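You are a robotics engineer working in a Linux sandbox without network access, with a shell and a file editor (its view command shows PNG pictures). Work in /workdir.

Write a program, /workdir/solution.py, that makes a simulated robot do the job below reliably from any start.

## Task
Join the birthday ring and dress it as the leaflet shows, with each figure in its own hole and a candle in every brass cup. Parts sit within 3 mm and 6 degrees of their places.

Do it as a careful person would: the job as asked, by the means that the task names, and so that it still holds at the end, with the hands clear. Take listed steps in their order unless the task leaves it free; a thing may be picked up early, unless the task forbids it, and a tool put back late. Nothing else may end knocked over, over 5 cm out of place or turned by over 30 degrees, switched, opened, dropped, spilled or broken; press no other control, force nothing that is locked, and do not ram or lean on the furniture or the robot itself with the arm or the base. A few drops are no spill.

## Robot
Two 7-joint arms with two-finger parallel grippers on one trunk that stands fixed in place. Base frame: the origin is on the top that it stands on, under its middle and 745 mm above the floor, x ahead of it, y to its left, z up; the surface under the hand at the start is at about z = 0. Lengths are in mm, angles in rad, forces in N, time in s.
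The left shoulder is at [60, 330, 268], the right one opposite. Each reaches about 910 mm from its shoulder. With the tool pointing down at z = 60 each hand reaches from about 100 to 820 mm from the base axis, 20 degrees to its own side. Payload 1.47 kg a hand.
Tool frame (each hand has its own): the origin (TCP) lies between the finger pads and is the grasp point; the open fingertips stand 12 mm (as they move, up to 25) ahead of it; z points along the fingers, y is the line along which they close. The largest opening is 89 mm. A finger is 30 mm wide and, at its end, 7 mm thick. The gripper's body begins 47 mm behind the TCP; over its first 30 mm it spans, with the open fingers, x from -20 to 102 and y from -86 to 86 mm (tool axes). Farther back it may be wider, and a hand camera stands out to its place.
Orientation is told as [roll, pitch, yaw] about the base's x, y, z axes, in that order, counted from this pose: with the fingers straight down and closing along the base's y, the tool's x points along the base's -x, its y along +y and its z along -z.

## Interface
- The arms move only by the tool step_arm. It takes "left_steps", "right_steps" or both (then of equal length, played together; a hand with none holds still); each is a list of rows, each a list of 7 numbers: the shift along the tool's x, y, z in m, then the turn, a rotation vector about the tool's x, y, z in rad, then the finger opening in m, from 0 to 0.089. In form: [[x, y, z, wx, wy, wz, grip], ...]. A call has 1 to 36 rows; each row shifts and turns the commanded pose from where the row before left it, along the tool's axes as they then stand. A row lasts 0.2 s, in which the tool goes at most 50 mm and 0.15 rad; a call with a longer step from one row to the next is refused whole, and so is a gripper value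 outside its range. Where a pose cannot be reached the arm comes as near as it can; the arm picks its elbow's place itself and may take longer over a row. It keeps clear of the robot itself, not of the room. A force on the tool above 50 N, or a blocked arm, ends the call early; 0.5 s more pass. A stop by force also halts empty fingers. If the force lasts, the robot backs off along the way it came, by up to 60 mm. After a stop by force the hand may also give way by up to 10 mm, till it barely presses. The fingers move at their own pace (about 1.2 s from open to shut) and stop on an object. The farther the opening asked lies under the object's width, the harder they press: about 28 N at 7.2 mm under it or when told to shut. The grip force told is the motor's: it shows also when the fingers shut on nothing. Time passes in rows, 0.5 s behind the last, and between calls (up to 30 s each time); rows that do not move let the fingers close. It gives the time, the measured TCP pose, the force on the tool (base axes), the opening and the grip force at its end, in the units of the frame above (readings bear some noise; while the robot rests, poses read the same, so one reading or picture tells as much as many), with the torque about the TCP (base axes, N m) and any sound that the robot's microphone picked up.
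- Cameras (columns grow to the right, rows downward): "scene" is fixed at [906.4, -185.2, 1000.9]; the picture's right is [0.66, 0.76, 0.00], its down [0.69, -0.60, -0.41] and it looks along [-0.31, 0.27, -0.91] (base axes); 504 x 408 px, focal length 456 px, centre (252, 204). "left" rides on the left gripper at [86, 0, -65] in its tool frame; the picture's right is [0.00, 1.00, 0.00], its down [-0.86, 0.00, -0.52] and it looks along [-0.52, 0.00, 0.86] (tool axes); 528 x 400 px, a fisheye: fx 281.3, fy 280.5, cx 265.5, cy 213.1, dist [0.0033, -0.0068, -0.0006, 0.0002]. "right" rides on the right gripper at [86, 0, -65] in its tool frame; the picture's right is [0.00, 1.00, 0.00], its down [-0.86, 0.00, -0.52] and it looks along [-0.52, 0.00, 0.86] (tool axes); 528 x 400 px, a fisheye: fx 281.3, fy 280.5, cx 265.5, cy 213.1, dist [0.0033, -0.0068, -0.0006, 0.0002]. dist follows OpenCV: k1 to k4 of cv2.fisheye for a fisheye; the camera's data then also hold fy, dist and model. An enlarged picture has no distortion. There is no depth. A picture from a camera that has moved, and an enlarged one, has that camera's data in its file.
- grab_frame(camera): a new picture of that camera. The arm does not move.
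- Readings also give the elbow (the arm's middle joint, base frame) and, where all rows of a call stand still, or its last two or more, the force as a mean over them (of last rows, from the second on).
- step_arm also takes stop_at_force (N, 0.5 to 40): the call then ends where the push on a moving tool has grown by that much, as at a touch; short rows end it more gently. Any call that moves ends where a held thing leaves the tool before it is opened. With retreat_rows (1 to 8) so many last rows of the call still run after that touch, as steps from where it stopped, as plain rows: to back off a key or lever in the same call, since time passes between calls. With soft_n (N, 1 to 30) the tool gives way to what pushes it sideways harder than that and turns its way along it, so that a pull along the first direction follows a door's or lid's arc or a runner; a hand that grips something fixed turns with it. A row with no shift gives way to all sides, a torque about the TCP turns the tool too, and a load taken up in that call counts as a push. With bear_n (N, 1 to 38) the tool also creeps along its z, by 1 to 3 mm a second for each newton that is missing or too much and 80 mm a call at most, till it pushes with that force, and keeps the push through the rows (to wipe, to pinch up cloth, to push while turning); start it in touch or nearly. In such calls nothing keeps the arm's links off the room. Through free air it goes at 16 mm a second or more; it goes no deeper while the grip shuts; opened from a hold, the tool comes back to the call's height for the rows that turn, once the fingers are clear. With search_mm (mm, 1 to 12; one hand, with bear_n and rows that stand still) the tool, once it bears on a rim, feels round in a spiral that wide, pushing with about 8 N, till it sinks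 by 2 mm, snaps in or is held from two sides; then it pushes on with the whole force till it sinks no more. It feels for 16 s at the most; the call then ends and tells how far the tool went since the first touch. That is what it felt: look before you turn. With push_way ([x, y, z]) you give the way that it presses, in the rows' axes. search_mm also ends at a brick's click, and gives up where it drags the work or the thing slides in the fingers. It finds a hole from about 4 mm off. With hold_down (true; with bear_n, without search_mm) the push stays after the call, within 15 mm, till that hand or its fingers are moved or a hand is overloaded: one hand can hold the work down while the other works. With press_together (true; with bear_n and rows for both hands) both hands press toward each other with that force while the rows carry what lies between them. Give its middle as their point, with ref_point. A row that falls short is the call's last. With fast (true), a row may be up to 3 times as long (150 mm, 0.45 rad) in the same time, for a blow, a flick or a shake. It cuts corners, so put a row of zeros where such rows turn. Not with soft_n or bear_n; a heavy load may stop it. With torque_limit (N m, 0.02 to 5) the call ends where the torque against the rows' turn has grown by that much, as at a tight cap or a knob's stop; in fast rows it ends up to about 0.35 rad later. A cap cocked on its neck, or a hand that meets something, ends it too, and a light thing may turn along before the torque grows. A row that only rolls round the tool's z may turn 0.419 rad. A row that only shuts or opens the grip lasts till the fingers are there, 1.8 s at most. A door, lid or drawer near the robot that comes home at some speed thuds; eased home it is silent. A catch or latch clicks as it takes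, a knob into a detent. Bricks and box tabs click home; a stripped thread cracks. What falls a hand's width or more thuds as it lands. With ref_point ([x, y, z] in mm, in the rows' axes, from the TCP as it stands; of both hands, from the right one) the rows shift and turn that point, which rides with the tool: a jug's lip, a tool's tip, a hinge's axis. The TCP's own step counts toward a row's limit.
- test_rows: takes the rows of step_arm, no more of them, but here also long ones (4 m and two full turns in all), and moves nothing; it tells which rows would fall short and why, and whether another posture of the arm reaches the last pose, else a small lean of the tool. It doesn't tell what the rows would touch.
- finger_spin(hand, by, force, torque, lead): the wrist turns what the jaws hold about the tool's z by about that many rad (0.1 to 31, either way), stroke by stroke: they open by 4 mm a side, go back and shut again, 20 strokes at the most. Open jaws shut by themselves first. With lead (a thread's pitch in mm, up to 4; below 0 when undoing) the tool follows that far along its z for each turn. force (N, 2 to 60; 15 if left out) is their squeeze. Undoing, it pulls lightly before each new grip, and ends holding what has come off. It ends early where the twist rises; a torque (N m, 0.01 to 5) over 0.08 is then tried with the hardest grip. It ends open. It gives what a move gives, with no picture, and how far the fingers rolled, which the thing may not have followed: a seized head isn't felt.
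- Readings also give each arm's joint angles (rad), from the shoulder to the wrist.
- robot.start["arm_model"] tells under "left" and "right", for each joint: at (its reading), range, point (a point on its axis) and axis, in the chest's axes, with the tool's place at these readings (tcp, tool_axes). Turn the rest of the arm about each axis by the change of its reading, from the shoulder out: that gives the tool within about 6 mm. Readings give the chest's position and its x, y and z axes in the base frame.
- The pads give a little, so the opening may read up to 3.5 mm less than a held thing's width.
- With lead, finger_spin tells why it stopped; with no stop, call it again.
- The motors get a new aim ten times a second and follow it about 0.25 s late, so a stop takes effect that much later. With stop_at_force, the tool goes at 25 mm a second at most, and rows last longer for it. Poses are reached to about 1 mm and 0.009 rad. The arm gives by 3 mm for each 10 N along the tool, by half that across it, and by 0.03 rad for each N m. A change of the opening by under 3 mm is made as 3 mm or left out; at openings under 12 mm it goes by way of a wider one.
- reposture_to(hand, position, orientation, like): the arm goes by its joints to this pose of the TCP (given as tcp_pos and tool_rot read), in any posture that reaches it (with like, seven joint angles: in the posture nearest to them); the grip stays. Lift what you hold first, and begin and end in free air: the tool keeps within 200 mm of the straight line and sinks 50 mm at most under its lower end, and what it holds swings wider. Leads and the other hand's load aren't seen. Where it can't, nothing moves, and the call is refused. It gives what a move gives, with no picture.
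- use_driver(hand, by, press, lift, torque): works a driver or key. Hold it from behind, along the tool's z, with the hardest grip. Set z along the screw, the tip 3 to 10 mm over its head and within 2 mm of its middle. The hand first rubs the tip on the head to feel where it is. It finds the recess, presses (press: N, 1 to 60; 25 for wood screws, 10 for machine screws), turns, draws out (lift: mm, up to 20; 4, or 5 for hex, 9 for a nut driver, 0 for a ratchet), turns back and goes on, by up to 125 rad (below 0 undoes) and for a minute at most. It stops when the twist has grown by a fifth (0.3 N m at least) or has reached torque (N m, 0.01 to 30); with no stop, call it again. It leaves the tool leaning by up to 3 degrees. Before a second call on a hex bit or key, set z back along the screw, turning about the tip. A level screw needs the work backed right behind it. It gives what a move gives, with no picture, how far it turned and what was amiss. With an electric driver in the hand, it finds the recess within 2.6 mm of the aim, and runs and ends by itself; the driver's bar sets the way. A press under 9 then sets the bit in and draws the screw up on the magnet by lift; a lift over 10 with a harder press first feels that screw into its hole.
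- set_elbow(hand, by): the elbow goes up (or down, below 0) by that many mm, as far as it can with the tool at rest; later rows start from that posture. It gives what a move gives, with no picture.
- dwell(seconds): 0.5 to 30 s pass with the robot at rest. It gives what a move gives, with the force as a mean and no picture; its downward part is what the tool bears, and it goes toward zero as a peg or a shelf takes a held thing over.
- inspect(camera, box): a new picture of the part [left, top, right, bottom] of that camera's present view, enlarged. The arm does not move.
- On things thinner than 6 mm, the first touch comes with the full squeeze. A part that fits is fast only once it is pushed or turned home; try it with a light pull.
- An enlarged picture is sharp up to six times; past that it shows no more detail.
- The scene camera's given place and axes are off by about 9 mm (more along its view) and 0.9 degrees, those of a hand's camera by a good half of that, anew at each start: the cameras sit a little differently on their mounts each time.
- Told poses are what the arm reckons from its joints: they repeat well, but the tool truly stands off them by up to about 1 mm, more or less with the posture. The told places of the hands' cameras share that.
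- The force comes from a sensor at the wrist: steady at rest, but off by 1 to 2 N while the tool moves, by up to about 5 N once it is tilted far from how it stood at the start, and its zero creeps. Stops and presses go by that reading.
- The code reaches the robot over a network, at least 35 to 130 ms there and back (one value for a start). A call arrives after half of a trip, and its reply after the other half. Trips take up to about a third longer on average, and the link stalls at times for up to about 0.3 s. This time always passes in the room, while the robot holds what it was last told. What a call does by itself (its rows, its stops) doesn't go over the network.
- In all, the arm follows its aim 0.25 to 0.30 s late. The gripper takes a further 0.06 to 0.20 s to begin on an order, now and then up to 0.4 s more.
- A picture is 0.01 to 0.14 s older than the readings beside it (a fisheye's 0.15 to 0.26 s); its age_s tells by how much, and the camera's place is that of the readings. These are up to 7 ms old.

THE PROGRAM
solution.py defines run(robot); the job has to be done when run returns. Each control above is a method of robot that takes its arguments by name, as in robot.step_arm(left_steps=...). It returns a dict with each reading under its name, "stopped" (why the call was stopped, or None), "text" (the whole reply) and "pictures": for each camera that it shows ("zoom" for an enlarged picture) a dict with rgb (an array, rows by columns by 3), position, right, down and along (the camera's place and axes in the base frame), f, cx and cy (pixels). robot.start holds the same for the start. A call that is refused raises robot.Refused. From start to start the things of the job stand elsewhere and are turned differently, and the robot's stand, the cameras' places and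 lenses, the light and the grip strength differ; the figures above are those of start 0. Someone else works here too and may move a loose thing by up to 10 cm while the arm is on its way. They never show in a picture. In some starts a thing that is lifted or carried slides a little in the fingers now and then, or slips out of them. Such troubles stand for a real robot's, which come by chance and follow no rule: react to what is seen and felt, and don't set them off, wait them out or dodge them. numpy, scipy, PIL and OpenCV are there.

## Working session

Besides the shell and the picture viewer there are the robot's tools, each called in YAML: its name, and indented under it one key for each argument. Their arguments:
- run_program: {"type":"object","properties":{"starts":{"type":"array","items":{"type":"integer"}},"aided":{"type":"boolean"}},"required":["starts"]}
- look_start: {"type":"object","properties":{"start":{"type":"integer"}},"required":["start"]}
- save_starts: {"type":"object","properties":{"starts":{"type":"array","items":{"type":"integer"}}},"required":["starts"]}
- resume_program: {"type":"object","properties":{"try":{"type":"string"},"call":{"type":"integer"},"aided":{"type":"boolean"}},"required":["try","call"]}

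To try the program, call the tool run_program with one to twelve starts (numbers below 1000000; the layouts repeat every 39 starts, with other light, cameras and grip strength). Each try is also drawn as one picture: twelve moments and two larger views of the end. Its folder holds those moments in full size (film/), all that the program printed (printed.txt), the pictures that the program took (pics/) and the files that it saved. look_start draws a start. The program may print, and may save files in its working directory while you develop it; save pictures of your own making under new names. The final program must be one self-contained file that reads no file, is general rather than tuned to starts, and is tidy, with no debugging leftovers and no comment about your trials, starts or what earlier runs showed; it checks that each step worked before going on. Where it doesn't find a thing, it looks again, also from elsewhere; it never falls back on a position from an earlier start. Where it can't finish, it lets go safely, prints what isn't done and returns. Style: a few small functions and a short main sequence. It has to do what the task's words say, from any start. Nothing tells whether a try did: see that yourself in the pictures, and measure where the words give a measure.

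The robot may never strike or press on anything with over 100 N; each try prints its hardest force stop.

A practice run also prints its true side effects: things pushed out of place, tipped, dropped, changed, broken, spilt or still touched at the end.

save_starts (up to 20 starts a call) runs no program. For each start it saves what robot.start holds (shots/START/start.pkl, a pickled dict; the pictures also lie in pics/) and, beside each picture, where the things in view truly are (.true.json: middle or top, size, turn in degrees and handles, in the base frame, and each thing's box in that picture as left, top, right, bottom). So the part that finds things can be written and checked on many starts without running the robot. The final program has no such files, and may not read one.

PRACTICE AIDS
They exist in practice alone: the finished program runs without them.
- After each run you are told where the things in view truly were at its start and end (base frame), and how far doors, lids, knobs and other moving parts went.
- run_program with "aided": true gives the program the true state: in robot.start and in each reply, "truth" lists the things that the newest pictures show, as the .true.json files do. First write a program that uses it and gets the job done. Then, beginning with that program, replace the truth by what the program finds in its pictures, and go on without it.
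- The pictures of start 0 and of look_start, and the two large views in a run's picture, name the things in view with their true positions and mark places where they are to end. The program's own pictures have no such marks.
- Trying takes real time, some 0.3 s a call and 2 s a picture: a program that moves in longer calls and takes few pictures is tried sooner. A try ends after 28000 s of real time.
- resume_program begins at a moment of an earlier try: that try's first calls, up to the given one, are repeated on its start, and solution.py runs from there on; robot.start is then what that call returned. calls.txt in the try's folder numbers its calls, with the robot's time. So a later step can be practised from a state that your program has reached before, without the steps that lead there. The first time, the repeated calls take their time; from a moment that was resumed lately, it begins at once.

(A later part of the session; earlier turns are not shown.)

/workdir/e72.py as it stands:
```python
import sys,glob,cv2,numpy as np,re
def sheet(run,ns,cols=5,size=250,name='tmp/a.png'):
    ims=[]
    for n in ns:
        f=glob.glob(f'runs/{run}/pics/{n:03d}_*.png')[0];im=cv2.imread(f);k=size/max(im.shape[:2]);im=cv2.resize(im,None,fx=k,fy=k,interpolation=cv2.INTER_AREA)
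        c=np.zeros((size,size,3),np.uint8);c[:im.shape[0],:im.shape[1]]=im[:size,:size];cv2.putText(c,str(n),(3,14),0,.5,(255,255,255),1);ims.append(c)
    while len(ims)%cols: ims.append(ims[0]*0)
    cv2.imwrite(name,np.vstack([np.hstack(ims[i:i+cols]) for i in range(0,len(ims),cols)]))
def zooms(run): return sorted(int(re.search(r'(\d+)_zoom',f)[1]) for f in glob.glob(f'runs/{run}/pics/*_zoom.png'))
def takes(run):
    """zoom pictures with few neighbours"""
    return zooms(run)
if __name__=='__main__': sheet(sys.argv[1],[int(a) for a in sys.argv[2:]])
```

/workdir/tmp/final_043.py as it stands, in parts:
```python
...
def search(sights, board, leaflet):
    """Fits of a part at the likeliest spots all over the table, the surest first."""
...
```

run_program:
  starts: [437,438,439,440,441,442,443,444,445,446,447,448]
  aided: false

```text
start 437: the program ran to its end; ended at 1697 s after 724 calls; force stops 0; side effects: none; picture: runs/043_start437/film.png
truly, at the start (base frame, mm): yellow ring quarter middle [554.0, -356.0, 19.0], turned -94.0 degrees; red ring quarter middle [701.0, -355.0, 19.0], turned -120.0 degrees; blue ring quarter middle [453.0, -420.0, 19.0], turned -96.0 degrees; brass candle cup middle [565.0, -18.0, 23.0], turned -154.0 degrees; brass candle cup middle [694.0, 95.0, 23.0], turned 110.0 degrees; brass candle cup middle [598.0, 218.0, 23.0], turned -165.0 degrees; brass candle cup middle [526.0, 174.0, 23.0], turned -118.0 degrees; birthday candle middle [470.0, 44.0, 49.0], turned 90.0 degrees; birthday candle middle [470.0, 98.0, 49.0], turned 90.0 degrees; birthday candle middle [470.0, 152.0, 49.0], turned 90.0 degrees; birthday candle middle [470.0, 206.0, 49.0], turned 90.0 degrees; turned toadstool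 figure middle [685.0, 259.0, 38.0], turned -150.0 degrees; turned fir figure middle [461.0, -205.0, 44.0], turned 176.0 degrees; turned acorn figure middle [490.0, 256.0, 39.0], turned 176.0 degrees; turned gnome figure middle [583.0, 269.0, 45.0], turned -39.0 degrees; birthday ring leaflet middle [303.0, -50.0, 133.0], turned 89.0 degrees
truly, at the end (base frame, mm): yellow ring quarter middle [545.0, -169.0, 19.0], turned 180.0 degrees; red ring quarter middle [615.0, -99.0, 19.0], turned -90.0 degrees; blue ring quarter middle [545.0, -28.0, 19.0], turned 0.0 degrees; brass candle cup middle [472.0, -68.0, 31.0], turned -157.0 degrees; brass candle cup middle [515.0, -172.0, 31.0], turned 69.0 degrees; brass candle cup middle [575.0, -25.0, 31.0], turned 165.0 degrees; brass candle cup middle [618.0, -129.0, 31.0], turned -169.0 degrees; birthday candle middle [472.0, -67.0, 71.0], turned 88.0 degrees; birthday candle middle [515.0, -172.0, 71.0], turned 44.0 degrees; birthday candle middle [618.0, -129.0, 71.0], turned 41.0 degrees; birthday candle middle [575.0, -26.0, 71.0], turned 49.0 degrees; turned toadstool figure middle [472.0, -129.0, 46.0], turned 130.0 degrees; turned fir figure middle [576.0, -172.0, 52.0], turned 179.0 degrees; turned acorn figure middle [618.0, -69.0, 47.0], turned 129.0 degrees; turned gnome figure middle [515.0, -25.0, 53.0], turned -80.0 degrees

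start 438: the program ran to its end; ended at 1744 s after 734 calls; force stops 0; side effects: none; picture: runs/043_start438/film.png
truly, at the start (base frame, mm): yellow ring quarter middle [577.0, -235.0, 19.0], turned 102.0 degrees; red ring quarter middle [718.0, -162.0, 19.0], turned 85.0 degrees; blue ring quarter middle [451.0, -163.0, 19.0], turned 84.0 degrees; brass candle cup middle [697.0, 100.0, 23.0], turned -40.0 degrees; brass candle cup middle [690.0, 234.0, 23.0], turned -57.0 degrees; brass candle cup middle [514.0, 394.0, 14.0], turned -162.0 degrees; brass candle cup middle [650.0, 345.0, 23.0], turned -162.0 degrees; birthday candle middle [470.0, 144.0, 49.0], turned 90.0 degrees; birthday candle middle [470.0, 198.0, 49.0], turned 90.0 degrees; birthday candle middle [470.0, 252.0, 49.0], turned 90.0 degrees; birthday candle middle [470.0, 306.0, 49.0], turned 90.0 degrees; turned toadstool figure middle [617.0, 287.0, 38.0], turned -7.0 degrees; turned fir figure middle [598.0, 142.0, 44.0], turned -158.0 degrees; turned acorn figure middle [688.0, 398.0, 30.0], turned 144.0 degrees; turned gnome figure middle [602.0, 394.0, 36.0], turned 38.0 degrees; birthday ring leaflet middle [297.0, 9.0, 133.0], turned 91.0 degrees
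truly, at the end (base frame, mm): yellow ring quarter middle [544.0, -69.0, 19.0], turned 180.0 degrees; red ring quarter middle [614.0, 1.0, 19.0], turned -90.0 degrees; blue ring quarter middle [544.0, 72.0, 19.0], turned -1.0 degrees; brass candle cup middle [471.0, 32.0, 31.0], turned -41.0 degrees; brass candle cup middle [514.0, -72.0, 31.0], turned -99.0 degrees; brass candle cup middle [574.0, 74.0, 31.0], turned 171.0 degrees; brass candle cup middle [617.0, -29.0, 31.0], turned 142.0 degrees; birthday candle middle [471.0, 32.0, 71.0], turned 78.0 degrees; birthday candle middle [514.0, -72.0, 71.0], turned 52.0 degrees; birthday candle middle [617.0, -30.0, 71.0], turned 42.0 degrees; birthday candle middle [574.0, 74.0, 71.0], turned 51.0 degrees; turned toadstool figure middle [470.0, -29.0, 46.0], turned -60.0 degrees; turned fir figure middle [574.0, -72.0, 52.0], turned 166.0 degrees; turned acorn figure middle [617.0, 32.0, 47.0], turned 93.0 degrees; turned gnome figure middle [514.0, 75.0, 53.0], turned -25.0 degrees
Setback: the cup is not where it was.

start 439: the program ran to its end; ended at 1962 s after 830 calls; force stops 0; side effects: none; picture: runs/043_start439/film.png
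truly, at the start (base frame, mm): yellow ring quarter middle [567.0, -308.0, 19.0], turned -101.0 degrees; red ring quarter middle [685.0, -17.0, 19.0], turned -153.0 degrees; blue ring quarter middle [474.0, -215.0, 19.0], turned 90.0 degrees; brass candle cup middle [672.0, 121.0, 24.0], turned 3.0 degrees; brass candle cup middle [624.0, 199.0, 24.0], turned 41.0 degrees; brass candle cup middle [646.0, 384.0, 13.0], turned -38.0 degrees; brass candle cup middle [609.0, 309.0, 23.0], turned 69.0 degrees; birthday candle middle [470.0, 144.0, 49.0], turned 90.0 degrees; birthday candle middle [470.0, 198.0, 49.0], turned 90.0 degrees; birthday candle middle [470.0, 252.0, 49.0], turned 90.0 degrees; birthday candle middle [470.0, 306.0, 49.0], turned 90.0 degrees; turned toadstool figure middle [543.0, 336.0, 38.0], turned -107.0 degrees; turned fir figure middle [547.0, 88.0, 44.0], turned -133.0 degrees; turned acorn figure middle [523.0, 403.0, 30.0], turned -41.0 degrees; turned gnome figure middle [506.0, 214.0, 45.0], turned -126.0 degrees; birthday ring leaflet middle [287.0, 22.0, 133.0], turned 95.0 degrees
truly, at the end (base frame, mm): yellow ring quarter middle [546.0, -69.0, 19.0], turned -180.0 degrees; red ring quarter middle [616.0, 2.0, 19.0], turned -90.0 degrees; blue ring quarter middle [546.0, 72.0, 19.0], turned 0.0 degrees; brass candle cup middle [473.0, 32.0, 31.0], turned 21.0 degrees; brass candle cup middle [515.0, -71.0, 31.0], turned 6.0 degrees; brass candle cup middle [576.0, 75.0, 31.0], turned 152.0 degrees; brass candle cup middle [619.0, -29.0, 31.0], turned 8.0 degrees; birthday candle middle [473.0, 32.0, 71.0], turned 72.0 degrees; birthday candle middle [515.0, -71.0, 71.0], turned 55.0 degrees; birthday candle middle [619.0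, -30.0, 71.0], turned 38.0 degrees; birthday candle middle [576.0, 75.0, 71.0], turned 53.0 degrees; turned toadstool figure middle [473.0, -29.0, 46.0], turned -157.0 degrees; turned fir figure middle [576.0, -71.0, 52.0], turned -158.0 degrees; turned acorn figure middle [619.0, 32.0, 47.0], turned -73.0 degrees; turned gnome figure middle [516.0, 74.0, 53.0], turned -132.0 degrees
Setback: the blue quarter is not where it was.

start 440: the program ran to its end; ended at 1748 s after 745 calls; force stops 0; side effects: none; picture: runs/043_start440/film.png
truly, at the start (base frame, mm): yellow ring quarter middle [469.0, -165.0, 19.0], turned 90.0 degrees; red ring quarter middle [595.0, -169.0, 19.0], turned -10.0 degrees; blue ring quarter middle [346.0, -174.0, 19.0], turned -103.0 degrees; brass candle cup middle [617.0, 38.0, 23.0], turned 102.0 degrees; brass candle cup middle [601.0, 327.0, 23.0], turned 56.0 degrees; brass candle cup middle [412.0, 319.0, 23.0], turned -24.0 degrees; brass candle cup middle [491.0, 306.0, 23.0], turned 131.0 degrees; birthday candle middle [370.0, 194.0, 49.0], turned 90.0 degrees; birthday candle middle [370.0, 248.0, 49.0], turned 90.0 degrees; birthday candle middle [370.0, 302.0, 49.0], turned 90.0 degrees; birthday candle middle [370.0, 356.0, 49.0], turned 90.0 degrees; turned toadstool figure middle [415.0, 255.0, 38.0], turned -116.0 degrees; turned fir figure middle [440.0, 131.0, 44.0], turned -64.0 degrees; turned acorn figure middle [588.0, 435.0, 30.0], turned -156.0 degrees; turned gnome figure middle [511.0, 411.0, 45.0], turned 143.0 degrees; green ring quarter middle [375.0, 50.0, 19.0], turned 90.0 degrees
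truly, at the end (base frame, mm): yellow ring quarter middle [444.0, -18.0, 19.0], turned -180.0 degrees; red ring quarter middle [514.0, 53.0, 19.0], turned -90.0 degrees; blue ring quarter middle [443.0, 122.0, 19.0], turned 1.0 degrees; brass candle cup middle [414.0, -21.0, 31.0], turned 115.0 degrees; brass candle cup middle [474.0, 125.0, 31.0], turned 19.0 degrees; brass candle cup middle [370.0, 82.0, 31.0], turned -38.0 degrees; brass candle cup middle [517.0, 22.0, 31.0], turned 116.0 degrees; birthday candle middle [370.0, 82.0, 71.0], turned 70.0 degrees; birthday candle middle [414.0, -20.0, 71.0], turned 96.0 degrees; birthday candle middle [517.0, 22.0, 71.0], turned 121.0 degrees; birthday candle middle [474.0, 126.0, 71.0], turned 104.0 degrees; turned toadstool figure middle [370.0, 21.0, 46.0], turned -134.0 degrees; turned fir figure middle [474.0, -20.0, 52.0], turned -98.0 degrees; turned acorn figure middle [517.0, 83.0, 47.0], turned 138.0 degrees; turned gnome figure middle [414.0, 124.0, 53.0], turned 85.0 degrees

start 441: the program ran to its end; ended at 1675 s after 707 calls; force stops 0; side effects: none; picture: runs/043_start441/film.png
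truly, at the start (base frame, mm): yellow ring quarter middle [469.0, -265.0, 19.0], turned 90.0 degrees; red ring quarter middle [612.0, -226.0, 19.0], turned -40.0 degrees; blue ring quarter middle [374.0, -265.0, 19.0], turned 90.0 degrees; brass candle cup middle [596.0, -27.0, 23.0], turned 166.0 degrees; brass candle cup middle [590.0, 152.0, 23.0], turned -85.0 degrees; brass candle cup middle [597.0, 259.0, 23.0], turned 147.0 degrees; brass candle cup middle [542.0, 317.0, 23.0], turned 0.0 degrees; birthday candle middle [370.0, 94.0, 49.0], turned 90.0 degrees; birthday candle middle [370.0, 148.0, 49.0], turned 90.0 degrees; birthday candle middle [370.0, 202.0, 49.0], turned 90.0 degrees; birthday candle middle [370.0, 256.0, 49.0], turned 90.0 degrees; turned toadstool figure middle [422.0, 174.0, 38.0], turned -100.0 degrees; turned fir figure middle [331.0, 99.0, 44.0], turned -87.0 degrees; turned acorn figure middle [411.0, 334.0, 30.0], turned 7.0 degrees; turned gnome figure middle [478.0, 303.0, 45.0], turned -123.0 degrees; green ring quarter middle [375.0, -50.0, 19.0], turned 90.0 degrees
truly, at the end (base frame, mm): yellow ring quarter middle [444.0, -121.0, 19.0], turned 179.0 degrees; red ring quarter middle [515.0, -52.0, 19.0], turned -91.0 degrees; blue ring quarter middle [446.0, 20.0, 19.0], turned -1.0 degrees; brass candle cup middle [372.0, -19.0, 31.0], turned 109.0 degrees; brass candle cup middle [414.0, -123.0, 31.0], turned -146.0 degrees; brass candle cup middle [517.0, -82.0, 31.0], turned 92.0 degrees; brass candle cup middle [476.0, 21.0, 31.0], turned -41.0 degrees; birthday candle middle [372.0, -19.0, 71.0], turned 93.0 degrees; birthday candle middle [414.0, -124.0, 71.0], turned 61.0 degrees; birthday candle middle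 [517.0, -82.0, 71.0], turned 39.0 degrees; birthday candle middle [477.0, 21.0, 71.0], turned 116.0 degrees; turned toadstool figure middle [371.0, -80.0, 46.0], turned -112.0 degrees; turned fir figure middle [474.0, -124.0, 52.0], turned -112.0 degrees; turned acorn figure middle [518.0, -22.0, 47.0], turned 0.0 degrees; turned gnome figure middle [416.0, 23.0, 53.0], turned -147.0 degrees

start 442: the program ran to its end; ended at 1618 s after 707 calls; force stops 0; side effects: none; picture: runs/043_start442/film.png
truly, at the start (base frame, mm): yellow ring quarter middle [469.0, -265.0, 19.0], turned 90.0 degrees; red ring quarter middle [610.0, -240.0, 19.0], turned 35.0 degrees; blue ring quarter middle [364.0, -324.0, 19.0], turned 69.0 degrees; brass candle cup middle [626.0, 85.0, 23.0], turned -31.0 degrees; brass candle cup middle [506.0, 145.0, 23.0], turned 121.0 degrees; brass candle cup middle [601.0, 259.0, 23.0], turned 111.0 degrees; brass candle cup middle [597.0, 319.0, 23.0], turned -98.0 degrees; birthday candle middle [370.0, 94.0, 49.0], turned 90.0 degrees; birthday candle middle [370.0, 148.0, 49.0], turned 90.0 degrees; birthday candle middle [370.0, 202.0, 49.0], turned 90.0 degrees; birthday candle middle [370.0, 256.0, 49.0], turned 90.0 degrees; turned toadstool figure middle [410.0, 348.0, 29.0], turned 113.0 degrees; turned fir figure middle [287.0, 53.0, 28.0], turned 96.0 degrees; turned acorn figure middle [493.0, 291.0, 39.0], turned -93.0 degrees; turned gnome figure middle [408.0, 146.0, 45.0], turned 92.0 degrees; birthday ring kit board middle [475.0, -50.0, 12.0], turned 90.0 degrees
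truly, at the end (base frame, mm): yellow ring quarter middle [445.0, -120.0, 19.0], turned 180.0 degrees; red ring quarter middle [516.0, -51.0, 19.0], turned -91.0 degrees; blue ring quarter middle [446.0, 21.0, 19.0], turned 0.0 degrees; brass candle cup middle [414.0, -123.0, 31.0], turned -71.0 degrees; brass candle cup middle [372.0, -19.0, 31.0], turned 83.0 degrees; brass candle cup middle [518.0, -81.0, 31.0], turned 50.0 degrees; brass candle cup middle [476.0, 23.0, 31.0], turned -155.0 degrees; birthday candle middle [372.0, -20.0, 71.0], turned 95.0 degrees; birthday candle middle [414.0, -123.0, 71.0], turned 42.0 degrees; birthday candle middle [518.0, -81.0, 71.0], turned 34.0 degrees; birthday candle middle [476.0, 23.0, 71.0], turned 122.0 degrees; turned toadstool figure middle [372.0, -80.0, 46.0], turned 82.0 degrees; turned fir figure middle [475.0, -123.0, 52.0], turned 58.0 degrees; turned acorn figure middle [519.0, -21.0, 47.0], turned -112.0 degrees; turned gnome figure middle [416.0, 23.0, 53.0], turned 82.0 degrees

start 443: the program ran to its end; ended at 2007 s after 831 calls; force stops 0; side effects: none; picture: runs/043_start443/film.png
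truly, at the start (base frame, mm): yellow ring quarter middle [575.0, -366.0, 19.0], turned -36.0 degrees; red ring quarter middle [706.0, -274.0, 19.0], turned -89.0 degrees; blue ring quarter middle [447.0, -300.0, 19.0], turned -96.0 degrees; brass candle cup middle [614.0, 21.0, 23.0], turned 150.0 degrees; brass candle cup middle [650.0, 148.0, 25.0], turned 90.0 degrees; brass candle cup middle [535.0, 292.0, 23.0], turned 94.0 degrees; brass candle cup middle [485.0, 308.0, 23.0], turned 121.0 degrees; birthday candle middle [470.0, 94.0, 49.0], turned 90.0 degrees; birthday candle middle [470.0, 148.0, 49.0], turned 90.0 degrees; birthday candle middle [470.0, 202.0, 49.0], turned 90.0 degrees; birthday candle middle [470.0, 256.0, 49.0], turned 90.0 degrees; turned toadstool figure middle [669.0, 317.0, 38.0], turned 141.0 degrees; turned fir figure middle [718.0, -120.0, 44.0], turned -152.0 degrees; turned acorn figure middle [604.0, 308.0, 39.0], turned -150.0 degrees; turned gnome figure middle [607.0, 169.0, 45.0], turned -168.0 degrees; birthday ring leaflet middle [285.0, -57.0, 133.0], turned 90.0 degrees
truly, at the end (base frame, mm): yellow ring quarter middle [544.0, -122.0, 19.0], turned 179.0 degrees; red ring quarter middle [615.0, -52.0, 19.0], turned -91.0 degrees; blue ring quarter middle [545.0, 19.0, 19.0], turned -1.0 degrees; brass candle cup middle [513.0, -124.0, 31.0], turned 131.0 degrees; brass candle cup middle [472.0, -20.0, 31.0], turned 45.0 degrees; brass candle cup middle [617.0, -82.0, 31.0], turned 18.0 degrees; brass candle cup middle [575.0, 22.0, 31.0], turned 85.0 degrees; birthday candle middle [472.0, -20.0, 71.0], turned 72.0 degrees; birthday candle middle [514.0, -124.0, 71.0], turned 41.0 degrees; birthday candle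 middle [617.0, -83.0, 71.0], turned 35.0 degrees; birthday candle middle [575.0, 21.0, 71.0], turned 51.0 degrees; turned toadstool figure middle [471.0, -81.0, 46.0], turned 62.0 degrees; turned fir figure middle [574.0, -125.0, 52.0], turned -173.0 degrees; turned acorn figure middle [618.0, -22.0, 47.0], turned 171.0 degrees; turned gnome figure middle [515.0, 22.0, 53.0], turned 159.0 degrees
Setback: the cup has slipped.
Setback: the cup is not where it was.

start 444: the program ran to its end; ended at 1934 s after 853 calls; force stops 0; side effects: none; picture: runs/043_start444/film.png
truly, at the start (base frame, mm): yellow ring quarter middle [569.0, -265.0, 19.0], turned 90.0 degrees; red ring quarter middle [707.0, -92.0, 19.0], turned -21.0 degrees; blue ring quarter middle [414.0, -357.0, 18.0], turned -80.0 degrees; brass candle cup middle [706.0, 142.0, 23.0], turned 36.0 degrees; brass candle cup middle [569.0, 352.0, 14.0], turned -51.0 degrees; brass candle cup middle [650.0, 202.0, 25.0], turned 90.0 degrees; brass candle cup middle [663.0, 288.0, 23.0], turned 99.0 degrees; birthday candle middle [470.0, 94.0, 49.0], turned 90.0 degrees; birthday candle middle [470.0, 148.0, 49.0], turned 90.0 degrees; birthday candle middle [470.0, 202.0, 49.0], turned 90.0 degrees; birthday candle middle [470.0, 256.0, 49.0], turned 90.0 degrees; turned toadstool figure middle [560.0, 202.0, 40.0], turned 90.0 degrees; turned fir figure middle [606.0, 87.0, 44.0], turned -97.0 degrees; turned acorn figure middle [487.0, 337.0, 30.0], turned 87.0 degrees; turned gnome figure middle [541.0, 298.0, 45.0], turned -95.0 degrees; green ring quarter middle [475.0, -50.0, 19.0], turned 90.0 degrees
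truly, at the end (base frame, mm): yellow ring quarter middle [541.0, -125.0, 19.0], turned 179.0 degrees; red ring quarter middle [612.0, -55.0, 19.0], turned -92.0 degrees; blue ring quarter middle [544.0, 17.0, 19.0], turned -1.0 degrees; brass candle cup middle [510.0, -127.0, 31.0], turned -13.0 degrees; brass candle cup middle [574.0, 19.0, 31.0], turned -100.0 degrees; brass candle cup middle [470.0, -22.0, 31.0], turned 37.0 degrees; brass candle cup middle [614.0, -86.0, 31.0], turned 35.0 degrees; birthday candle middle [470.0, -23.0, 71.0], turned 78.0 degrees; birthday candle middle [510.0, -127.0, 71.0], turned 44.0 degrees; birthday candle middle [613.0, -86.0, 71.0], turned 48.0 degrees; birthday candle middle [574.0, 19.0, 71.0], turned 56.0 degrees; turned toadstool figure middle [469.0, -83.0, 46.0], turned 41.0 degrees; turned fir figure middle [571.0, -128.0, 52.0], turned -125.0 degrees; turned acorn figure middle [616.0, -26.0, 47.0], turned 36.0 degrees; turned gnome figure middle [515.0, 20.0, 53.0], turned -121.0 degrees
Setback: the blue quarter does not go into its place.

start 445: the program ran to its end; ended at 1815 s after 749 calls; force stops 0; side effects: none; picture: runs/043_start445/film.png
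truly, at the start (base frame, mm): yellow ring quarter middle [569.0, -265.0, 19.0], turned 90.0 degrees; red ring quarter middle [707.0, -224.0, 19.0], turned -33.0 degrees; blue ring quarter middle [462.0, -238.0, 19.0], turned -70.0 degrees; brass candle cup middle [425.0, 104.0, 23.0], turned 51.0 degrees; brass candle cup middle [618.0, 283.0, 23.0], turned -138.0 degrees; brass candle cup middle [691.0, 283.0, 23.0], turned 147.0 degrees; brass candle cup middle [505.0, 165.0, 23.0], turned -6.0 degrees; birthday candle middle [470.0, 94.0, 49.0], turned 90.0 degrees; birthday candle middle [470.0, 148.0, 49.0], turned 90.0 degrees; birthday candle middle [470.0, 202.0, 49.0], turned 90.0 degrees; birthday candle middle [470.0, 256.0, 49.0], turned 90.0 degrees; turned toadstool figure middle [521.0, 329.0, 29.0], turned -136.0 degrees; turned fir figure middle [701.0, -117.0, 44.0], turned -130.0 degrees; turned acorn figure middle [675.0, 347.0, 30.0], turned 9.0 degrees; turned gnome figure middle [505.0, 276.0, 45.0], turned 171.0 degrees; birthday ring leaflet middle [285.0, -50.0, 133.0], turned 90.0 degrees
truly, at the end (base frame, mm): yellow ring quarter middle [545.0, -122.0, 19.0], turned 179.0 degrees; red ring quarter middle [616.0, -52.0, 19.0], turned -90.0 degrees; blue ring quarter middle [545.0, 19.0, 19.0], turned -1.0 degrees; brass candle cup middle [472.0, -20.0, 31.0], turned 32.0 degrees; brass candle cup middle [619.0, -83.0, 31.0], turned -155.0 degrees; brass candle cup middle [576.0, 22.0, 31.0], turned 113.0 degrees; brass candle cup middle [514.0, -124.0, 31.0], turned -53.0 degrees; birthday candle middle [472.0, -20.0, 71.0], turned 95.0 degrees; birthday candle middle [514.0, -124.0, 71.0], turned 39.0 degrees; birthday candle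 middle [619.0, -82.0, 71.0], turned 41.0 degrees; birthday candle middle [576.0, 21.0, 71.0], turned 42.0 degrees; turned toadstool figure middle [471.0, -80.0, 46.0], turned 163.0 degrees; turned fir figure middle [575.0, -125.0, 52.0], turned -149.0 degrees; turned acorn figure middle [619.0, -22.0, 47.0], turned -48.0 degrees; turned gnome figure middle [516.0, 22.0, 53.0], turned 156.0 degrees
Setback: the cup is not where it was.

start 446: the program ran to its end; ended at 2455 s after 1000 calls; force stops 0; side effects: none; picture: runs/043_start446/film.png
truly, at the start (base frame, mm): yellow ring quarter middle [564.0, -266.0, 19.0], turned 80.0 degrees; red ring quarter middle [721.0, -244.0, 19.0], turned 96.0 degrees; blue ring quarter middle [474.0, -215.0, 19.0], turned 90.0 degrees; brass candle cup middle [746.0, 237.0, 13.0], turned 85.0 degrees; brass candle cup middle [610.0, 223.0, 23.0], turned -123.0 degrees; brass candle cup middle [703.0, 291.0, 23.0], turned -11.0 degrees; brass candle cup middle [615.0, 290.0, 23.0], turned 147.0 degrees; birthday candle middle [470.0, 144.0, 49.0], turned 90.0 degrees; birthday candle middle [470.0, 198.0, 49.0], turned 90.0 degrees; birthday candle middle [470.0, 252.0, 49.0], turned 90.0 degrees; birthday candle middle [470.0, 306.0, 49.0], turned 90.0 degrees; turned toadstool figure middle [522.0, 267.0, 38.0], turned 135.0 degrees; turned fir figure middle [658.0, 66.0, 44.0], turned 133.0 degrees; turned acorn figure middle [652.0, 353.0, 39.0], turned 151.0 degrees; turned gnome figure middle [552.0, 427.0, 12.0], turned -5.0 degrees; green ring quarter middle [475.0, 0.0, 19.0], turned 90.0 degrees
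truly, at the end (base frame, mm): yellow ring quarter middle [544.0, -71.0, 19.0], turned 179.0 degrees; red ring quarter middle [615.0, -1.0, 19.0], turned -91.0 degrees; blue ring quarter middle [545.0, 71.0, 19.0], turned -1.0 degrees; brass candle cup middle [617.0, -32.0, 31.0], turned 97.0 degrees; brass candle cup middle [471.0, 31.0, 31.0], turned -162.0 degrees; brass candle cup middle [575.0, 73.0, 31.0], turned -54.0 degrees; brass candle cup middle [513.0, -74.0, 31.0], turned 80.0 degrees; birthday candle middle [471.0, 31.0, 71.0], turned 76.0 degrees; birthday candle middle [514.0, -74.0, 71.0], turned 54.0 degrees; birthday candle middle [617.0, -32.0, 71.0], turned 77.0 degrees; birthday candle middle [575.0, 72.0, 71.0], turned 75.0 degrees; turned toadstool figure middle [470.0, -29.0, 46.0], turned -97.0 degrees; turned fir figure middle [574.0, -74.0, 52.0], turned 113.0 degrees; turned acorn figure middle [619.0, 29.0, 47.0], turned 94.0 degrees; turned gnome figure middle [514.0, 74.0, 53.0], turned -173.0 degrees
Setback: the toadstool is not where it was.
Setback: the fingers did not shut on the toadstool.
Setback: the gnome does not go into its place.

start 447: the program ran to its end; ended at 1646 s after 728 calls; force stops 0; side effects: none; picture: runs/043_start447/film.png
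truly, at the start (base frame, mm): yellow ring quarter middle [469.0, -195.0, 19.0], turned -166.0 degrees; red ring quarter middle [675.0, -307.0, 19.0], turned 54.0 degrees; blue ring quarter middle [383.0, -344.0, 19.0], turned 168.0 degrees; brass candle cup middle [615.0, 61.0, 23.0], turned -65.0 degrees; brass candle cup middle [480.0, 349.0, 14.0], turned 68.0 degrees; brass candle cup middle [469.0, 217.0, 23.0], turned 20.0 degrees; brass candle cup middle [460.0, 293.0, 23.0], turned 111.0 degrees; birthday candle middle [420.0, 94.0, 49.0], turned 90.0 degrees; birthday candle middle [420.0, 148.0, 49.0], turned 90.0 degrees; birthday candle middle [420.0, 202.0, 49.0], turned 90.0 degrees; birthday candle middle [420.0, 256.0, 49.0], turned 90.0 degrees; turned toadstool figure middle [577.0, 302.0, 38.0], turned 150.0 degrees; turned fir figure middle [495.0, 21.0, 44.0], turned 26.0 degrees; turned acorn figure middle [547.0, 235.0, 39.0], turned 87.0 degrees; turned gnome figure middle [653.0, 188.0, 45.0], turned -45.0 degrees; green ring quarter middle [425.0, -50.0, 19.0], turned 90.0 degrees
truly, at the end (base frame, mm): yellow ring quarter middle [496.0, -120.0, 19.0], turned -179.0 degrees; red ring quarter middle [566.0, -47.0, 19.0], turned -89.0 degrees; blue ring quarter middle [493.0, 22.0, 19.0], turned 1.0 degrees; brass candle cup middle [421.0, -20.0, 31.0], turned -81.0 degrees; brass candle cup middle [523.0, 26.0, 31.0], turned 38.0 degrees; brass candle cup middle [466.0, -123.0, 31.0], turned -7.0 degrees; brass candle cup middle [569.0, -78.0, 31.0], turned 70.0 degrees; birthday candle middle [421.0, -20.0, 71.0], turned 70.0 degrees; birthday candle middle [467.0, -123.0, 71.0], turned 42.0 degrees; birthday candle middle [569.0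, -78.0, 71.0], turned 42.0 degrees; birthday candle middle [524.0, 26.0, 71.0], turned 56.0 degrees; turned toadstool figure middle [423.0, -80.0, 46.0], turned 86.0 degrees; turned fir figure middle [526.0, -122.0, 52.0], turned 23.0 degrees; turned acorn figure middle [568.0, -17.0, 47.0], turned 60.0 degrees; turned gnome figure middle [463.0, 24.0, 53.0], turned -95.0 degrees

start 448: the program ran to its end; ended at 1813 s after 753 calls; force stops 0; side effects: none; picture: runs/043_start448/film.png
truly, at the start (base frame, mm): yellow ring quarter middle [519.0, -265.0, 19.0], turned 90.0 degrees; red ring quarter middle [686.0, -278.0, 18.0], turned 70.0 degrees; blue ring quarter middle [409.0, -218.0, 19.0], turned -123.0 degrees; brass candle cup middle [711.0, -31.0, 14.0], turned -85.0 degrees; brass candle cup middle [652.0, 198.0, 23.0], turned 80.0 degrees; brass candle cup middle [535.0, 158.0, 24.0], turned -144.0 degrees; brass candle cup middle [650.0, 334.0, 14.0], turned 53.0 degrees; birthday candle middle [420.0, 94.0, 49.0], turned 90.0 degrees; birthday candle middle [420.0, 148.0, 49.0], turned 90.0 degrees; birthday candle middle [420.0, 202.0, 49.0], turned 90.0 degrees; birthday candle middle [420.0, 256.0, 49.0], turned 90.0 degrees; turned toadstool figure middle [514.0, 334.0, 29.0], turned 96.0 degrees; turned fir figure middle [668.0, -96.0, 44.0], turned -149.0 degrees; turned acorn figure middle [466.0, 352.0, 14.0], turned 14.0 degrees; turned gnome figure middle [551.0, 267.0, 45.0], turned 149.0 degrees; birthday ring leaflet middle [229.0, -40.0, 133.0], turned 91.0 degrees
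truly, at the end (base frame, mm): yellow ring quarter middle [495.0, -121.0, 19.0], turned 179.0 degrees; red ring quarter middle [565.0, -51.0, 19.0], turned -90.0 degrees; blue ring quarter middle [495.0, 20.0, 19.0], turned -1.0 degrees; brass candle cup middle [464.0, -123.0, 31.0], turned 52.0 degrees; brass candle cup middle [568.0, -81.0, 31.0], turned 37.0 degrees; brass candle cup middle [421.0, -19.0, 31.0], turned -173.0 degrees; brass candle cup middle [525.0, 23.0, 31.0], turned 7.0 degrees; birthday candle middle [421.0, -20.0, 71.0], turned 80.0 degrees; birthday candle middle [464.0, -123.0, 71.0], turned 46.0 degrees; birthday candle middle [568.0, -82.0, 71.0], turned 41.0 degrees; birthday candle middle [526.0, 23.0, 71.0], turned 59.0 degrees; turned toadstool figure middle [421.0, -80.0, 46.0], turned 29.0 degrees; turned fir figure middle [525.0, -124.0, 52.0], turned -173.0 degrees; turned acorn figure middle [568.0, -21.0, 47.0], turned 173.0 degrees; turned gnome figure middle [465.0, 23.0, 53.0], turned 104.0 degrees
```

```bash
cd /workdir; cat > e77.py <<'EOF'
"""distance of each part from its place, in the frame of the best-fitting ideal ring"""
import numpy as np
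# yellow, red, blue (x, y, yaw); cups; candles; toadstool, fir, acorn, gnome
E={437:"545 -169 180 615 -99 -90 545 -28 0|472 -68 515 -172 575 -25 618 -129|472 -67 515 -172 618 -129 575 -26|472 -129 576 -172 618 -69 515 -25",
438:"544 -69 180 614 1 -90 544 72 -1|471 32 514 -72 574 74 617 -29|471 32 514 -72 617 -30 574 74|470 -29 574 -72 617 32 514 75",
439:"546 -69 -180 616 2 -90 546 72 0|473 32 515 -71 576 75 619 -29|473 32 515 -71 619 -30 576 75|473 -29 576 -71 619 32 516 74",
440:"444 -18 -180 514 53 -90 443 122 1|414 -21 474 125 370 82 517 22|370 82 414 -20 517 22 474 126|370 21 474 -20 517 83 414 124",
441:"444 -121 179 515 -52 -91 446 20 -1|372 -19 414 -123 517 -82 476 21|372 -19 414 -124 517 -82 477 21|371 -80 474 -124 518 -22 416 23",
442:"445 -120 180 516 -51 -91 446 21 0|414 -123 372 -19 518 -81 476 23|372 -20 414 -123 518 -81 476 23|372 -80 475 -123 519 -21 416 23",
443:"544 -122 179 615 -52 -91 545 19 -1|513 -124 472 -20 617 -82 575 22|472 -20 514 -124 617 -83 575 21|471 -81 574 -125 618 -22 515 22",
444:"541 -125 179 612 -55 -92 544 17 -1|510 -127 574 19 470 -22 614 -86|470 -23 510 -127 613 -86 574 19|469 -83 571 -128 616 -26 515 20",
445:"545 -122 179 616 -52 -90 545 19 -1|472 -20 619 -83 576 22 514 -124|472 -20 514 -124 619 -82 576 21|471 -80 575 -125 619 -22 516 22",
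446:"544 -71 179 615 -1 -91 545 71 -1|617 -32 471 31 575 73 513 -74|471 31 514 -74 617 -32 575 72|470 -29 574 -74 619 29 514 74",
447:"496 -120 -179 566 -47 -89 493 22 1|421 -20 523 26 466 -123 569 -78|421 -20 467 -123 569 -78 524 26|423 -80 526 -122 568 -17 463 24",
448:"495 -121 179 565 -51 -90 495 20 -1|464 -123 568 -81 421 -19 525 23|421 -20 464 -123 568 -82 526 23|421 -80 525 -124 568 -21 465 23"}
pol=lambda r,a:r*np.exp(1j*np.radians(a))
for s,t in E.items():
    q,c,k,f=[np.array(p.split(),float) for p in t.split('|')];q=q.reshape(3,3);z=lambda a:a[0::2]+1j*a[1::2]
    Q=q[:,0]+1j*q[:,1];m=z(f).mean();order=lambda P:P[np.argsort((np.degrees(np.angle(P-m))-135)%360)]
    got=np.r_[Q,order(z(c)),order(z(k)),z(f)];A=180+90*np.arange(4)
    ideal=np.r_[pol(70.4,A[1:]),pol(79,A-22.5),pol(79,A-22.5),pol(79,A+22.5)]
    r=np.exp(1j*np.angle(((got-got.mean())*(ideal-ideal.mean()).conj()).sum()));fit=(ideal-ideal.mean())*r+got.mean()
    yaw=abs((q[:,2]-np.array([180,-90,0])-np.degrees(np.angle(r))+180)%360-180).max()
    c0=got.mean()-ideal.mean()*r
    print(s,'worst mm',abs(got-fit).max().round(1),'worst deg',yaw.round(1),'| ring moved',np.round([(c0.real-45+25)%50-25,(c0.imag+25)%50-25],1),'turned',np.degrees(np.angle(r)).round(1))
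EOF
python e77.py; python - <<'EOF'
from e72 import *
for r in ('043_start444','043_start446'):
    fs=sorted(int(re.search(r'pics/(\d+)',f)[1]) for f in glob.glob(f'runs/{r}/pics/*.png') if 'zoom' not in f)
    print(r,'surveys at',[b for a,b in zip([-99]+fs,fs) if b-a>25]);print(zooms(r))
EOF
```

```text
437 worst mm 1.3 worst deg 0.1 | ring moved [0.  1.4] turned -0.1
438 worst mm 0.9 worst deg 0.9 | ring moved [-1.1  1.3] turned -0.1
439 worst mm 1.3 worst deg 0.1 | ring moved [0.8 1.6] turned -0.1
440 worst mm 1.3 worst deg 0.7 | ring moved [-1.3  2.2] turned 0.3
441 worst mm 1.0 worst deg 0.1 | ring moved [-0.2 -0.8] turned -0.9
442 worst mm 0.9 worst deg 0.5 | ring moved [ 0.2 -0.1] turned -0.5
443 worst mm 0.8 worst deg 0.4 | ring moved [-0.6 -1.4] turned -0.6
444 worst mm 1.5 worst deg 0.7 | ring moved [-2.8 -4.1] turned -1.3
445 worst mm 1.3 worst deg 0.6 | ring moved [ 0.2 -1.3] turned -0.6
446 worst mm 1.5 worst deg 0.4 | ring moved [-0.8 -0.3] turned -0.6
447 worst mm 1.3 worst deg 0.2 | ring moved [-0.   1.2] turned 1.2
448 worst mm 1.1 worst deg 0.6 | ring moved [-0.3 -0.4] turned -0.4
043_start444 surveys at [0, 52, 323]
[19, 23, 26, 30, 37, 41, 44, 48, 94, 97, 101, 107, 110, 114, 117, 120, 125, 128, 132, 136, 143, 151, 158, 161, 166, 171, 179, 181, 190, 193, 196, 199, 203, 206, 211, 219, 221, 228, 232, 236, 239, 242, 245, 248, 252, 255, 258, 262, 266, 270, 278, 280, 288, 290, 298, 300, 308, 310, 364, 367, 370, 373, 376, 379, 385, 392, 394, 401, 404, 409, 413, 416, 420, 424, 432, 434, 443, 446, 449, 454, 457, 461, 466, 473, 475, 485, 488, 491, 495, 498, 501, 507, 515, 517, 527, 530, 534, 539, 542, 546, 550, 557, 559, 569, 572, 576, 580, 583, 587, 592, 600, 602, 612, 615, 619, 623, 626, 631, 635, 642, 644, 653, 656, 660, 665, 668, 672, 676, 684, 686, 695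, 698, 703, 707, 710, 714, 718, 725, 727, 730, 732, 742, 746, 749, 753, 756, 760, 764, 771, 773, 782, 785, 790, 794, 797, 801, 805, 812, 814, 823, 826, 829, 834, 837, 841, 845, 852, 854, 861, 864, 868, 872, 876, 880, 885, 892, 894, 903, 906, 910]
043_start446 surveys at [0, 52, 469, 538, 788]
[18, 22, 25, 29, 34, 38, 41, 46, 95, 98, 102, 106, 109, 113, 118, 121, 125, 128, 131, 135, 139, 147, 149, 156, 160, 163, 166, 171, 174, 178, 187, 189, 196, 199, 203, 206, 209, 212, 218, 225, 227, 235, 238, 243, 248, 251, 256, 260, 267, 269, 279, 282, 286, 291, 294, 298, 303, 311, 313, 321, 324, 329, 333, 336, 341, 345, 348, 352, 357, 364, 371, 375, 380, 385, 392, 394, 402, 405, 408, 413, 417, 420, 425, 432, 434, 443, 446, 449, 454, 457, 461, 465, 507, 510, 513, 517, 521, 525, 529, 575, 578, 582, 586, 589, 593, 599, 607, 609, 619, 622, 626, 630, 634, 638, 642, 649, 651, 660, 663, 666, 671, 674, 678, 682, 689, 691, 700, 703, 708, 712, 715, 719, 723, 731, 733, 736, 738, 741, 743, 752, 754, 762, 764, 772, 774, 824, 827, 831, 835, 839, 843, 847, 854, 861, 864, 867, 872, 879, 881, 890, 893, 896, 901, 904, 908, 912, 919, 921, 930, 933, 938, 942, 945, 949, 953, 960, 962, 971, 974, 978, 982, 985, 990, 995, 1002, 1004, 1013, 1016, 1020, 1024, 1027, 1031, 1035, 1042, 1044, 1054, 1057, 1061]
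```

View /workdir/start0/pics/000_scene.png

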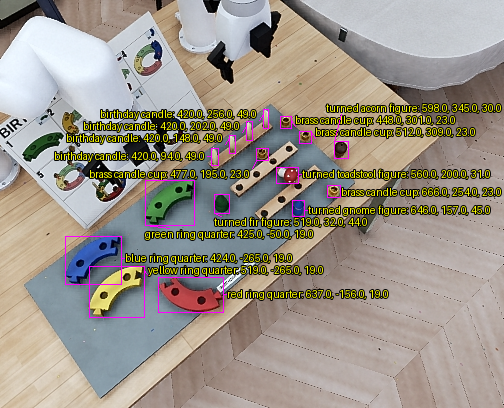

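```bash
cd /workdir; python - <<'EOF'
from e72 import *
sheet('043_start444',[270,278,280,288,290,298,300,308,310,392],name='tmp/b.png')
sheet('043_start446',[461,465,525,529,599,723,731,733,752,772],name='tmp/c.png')
cv2.imwrite('tmp/a.png',np.vstack([cv2.imread('tmp/b.png'),cv2.imread('tmp/c.png')]))
EOF
```

```text
(no output)
```

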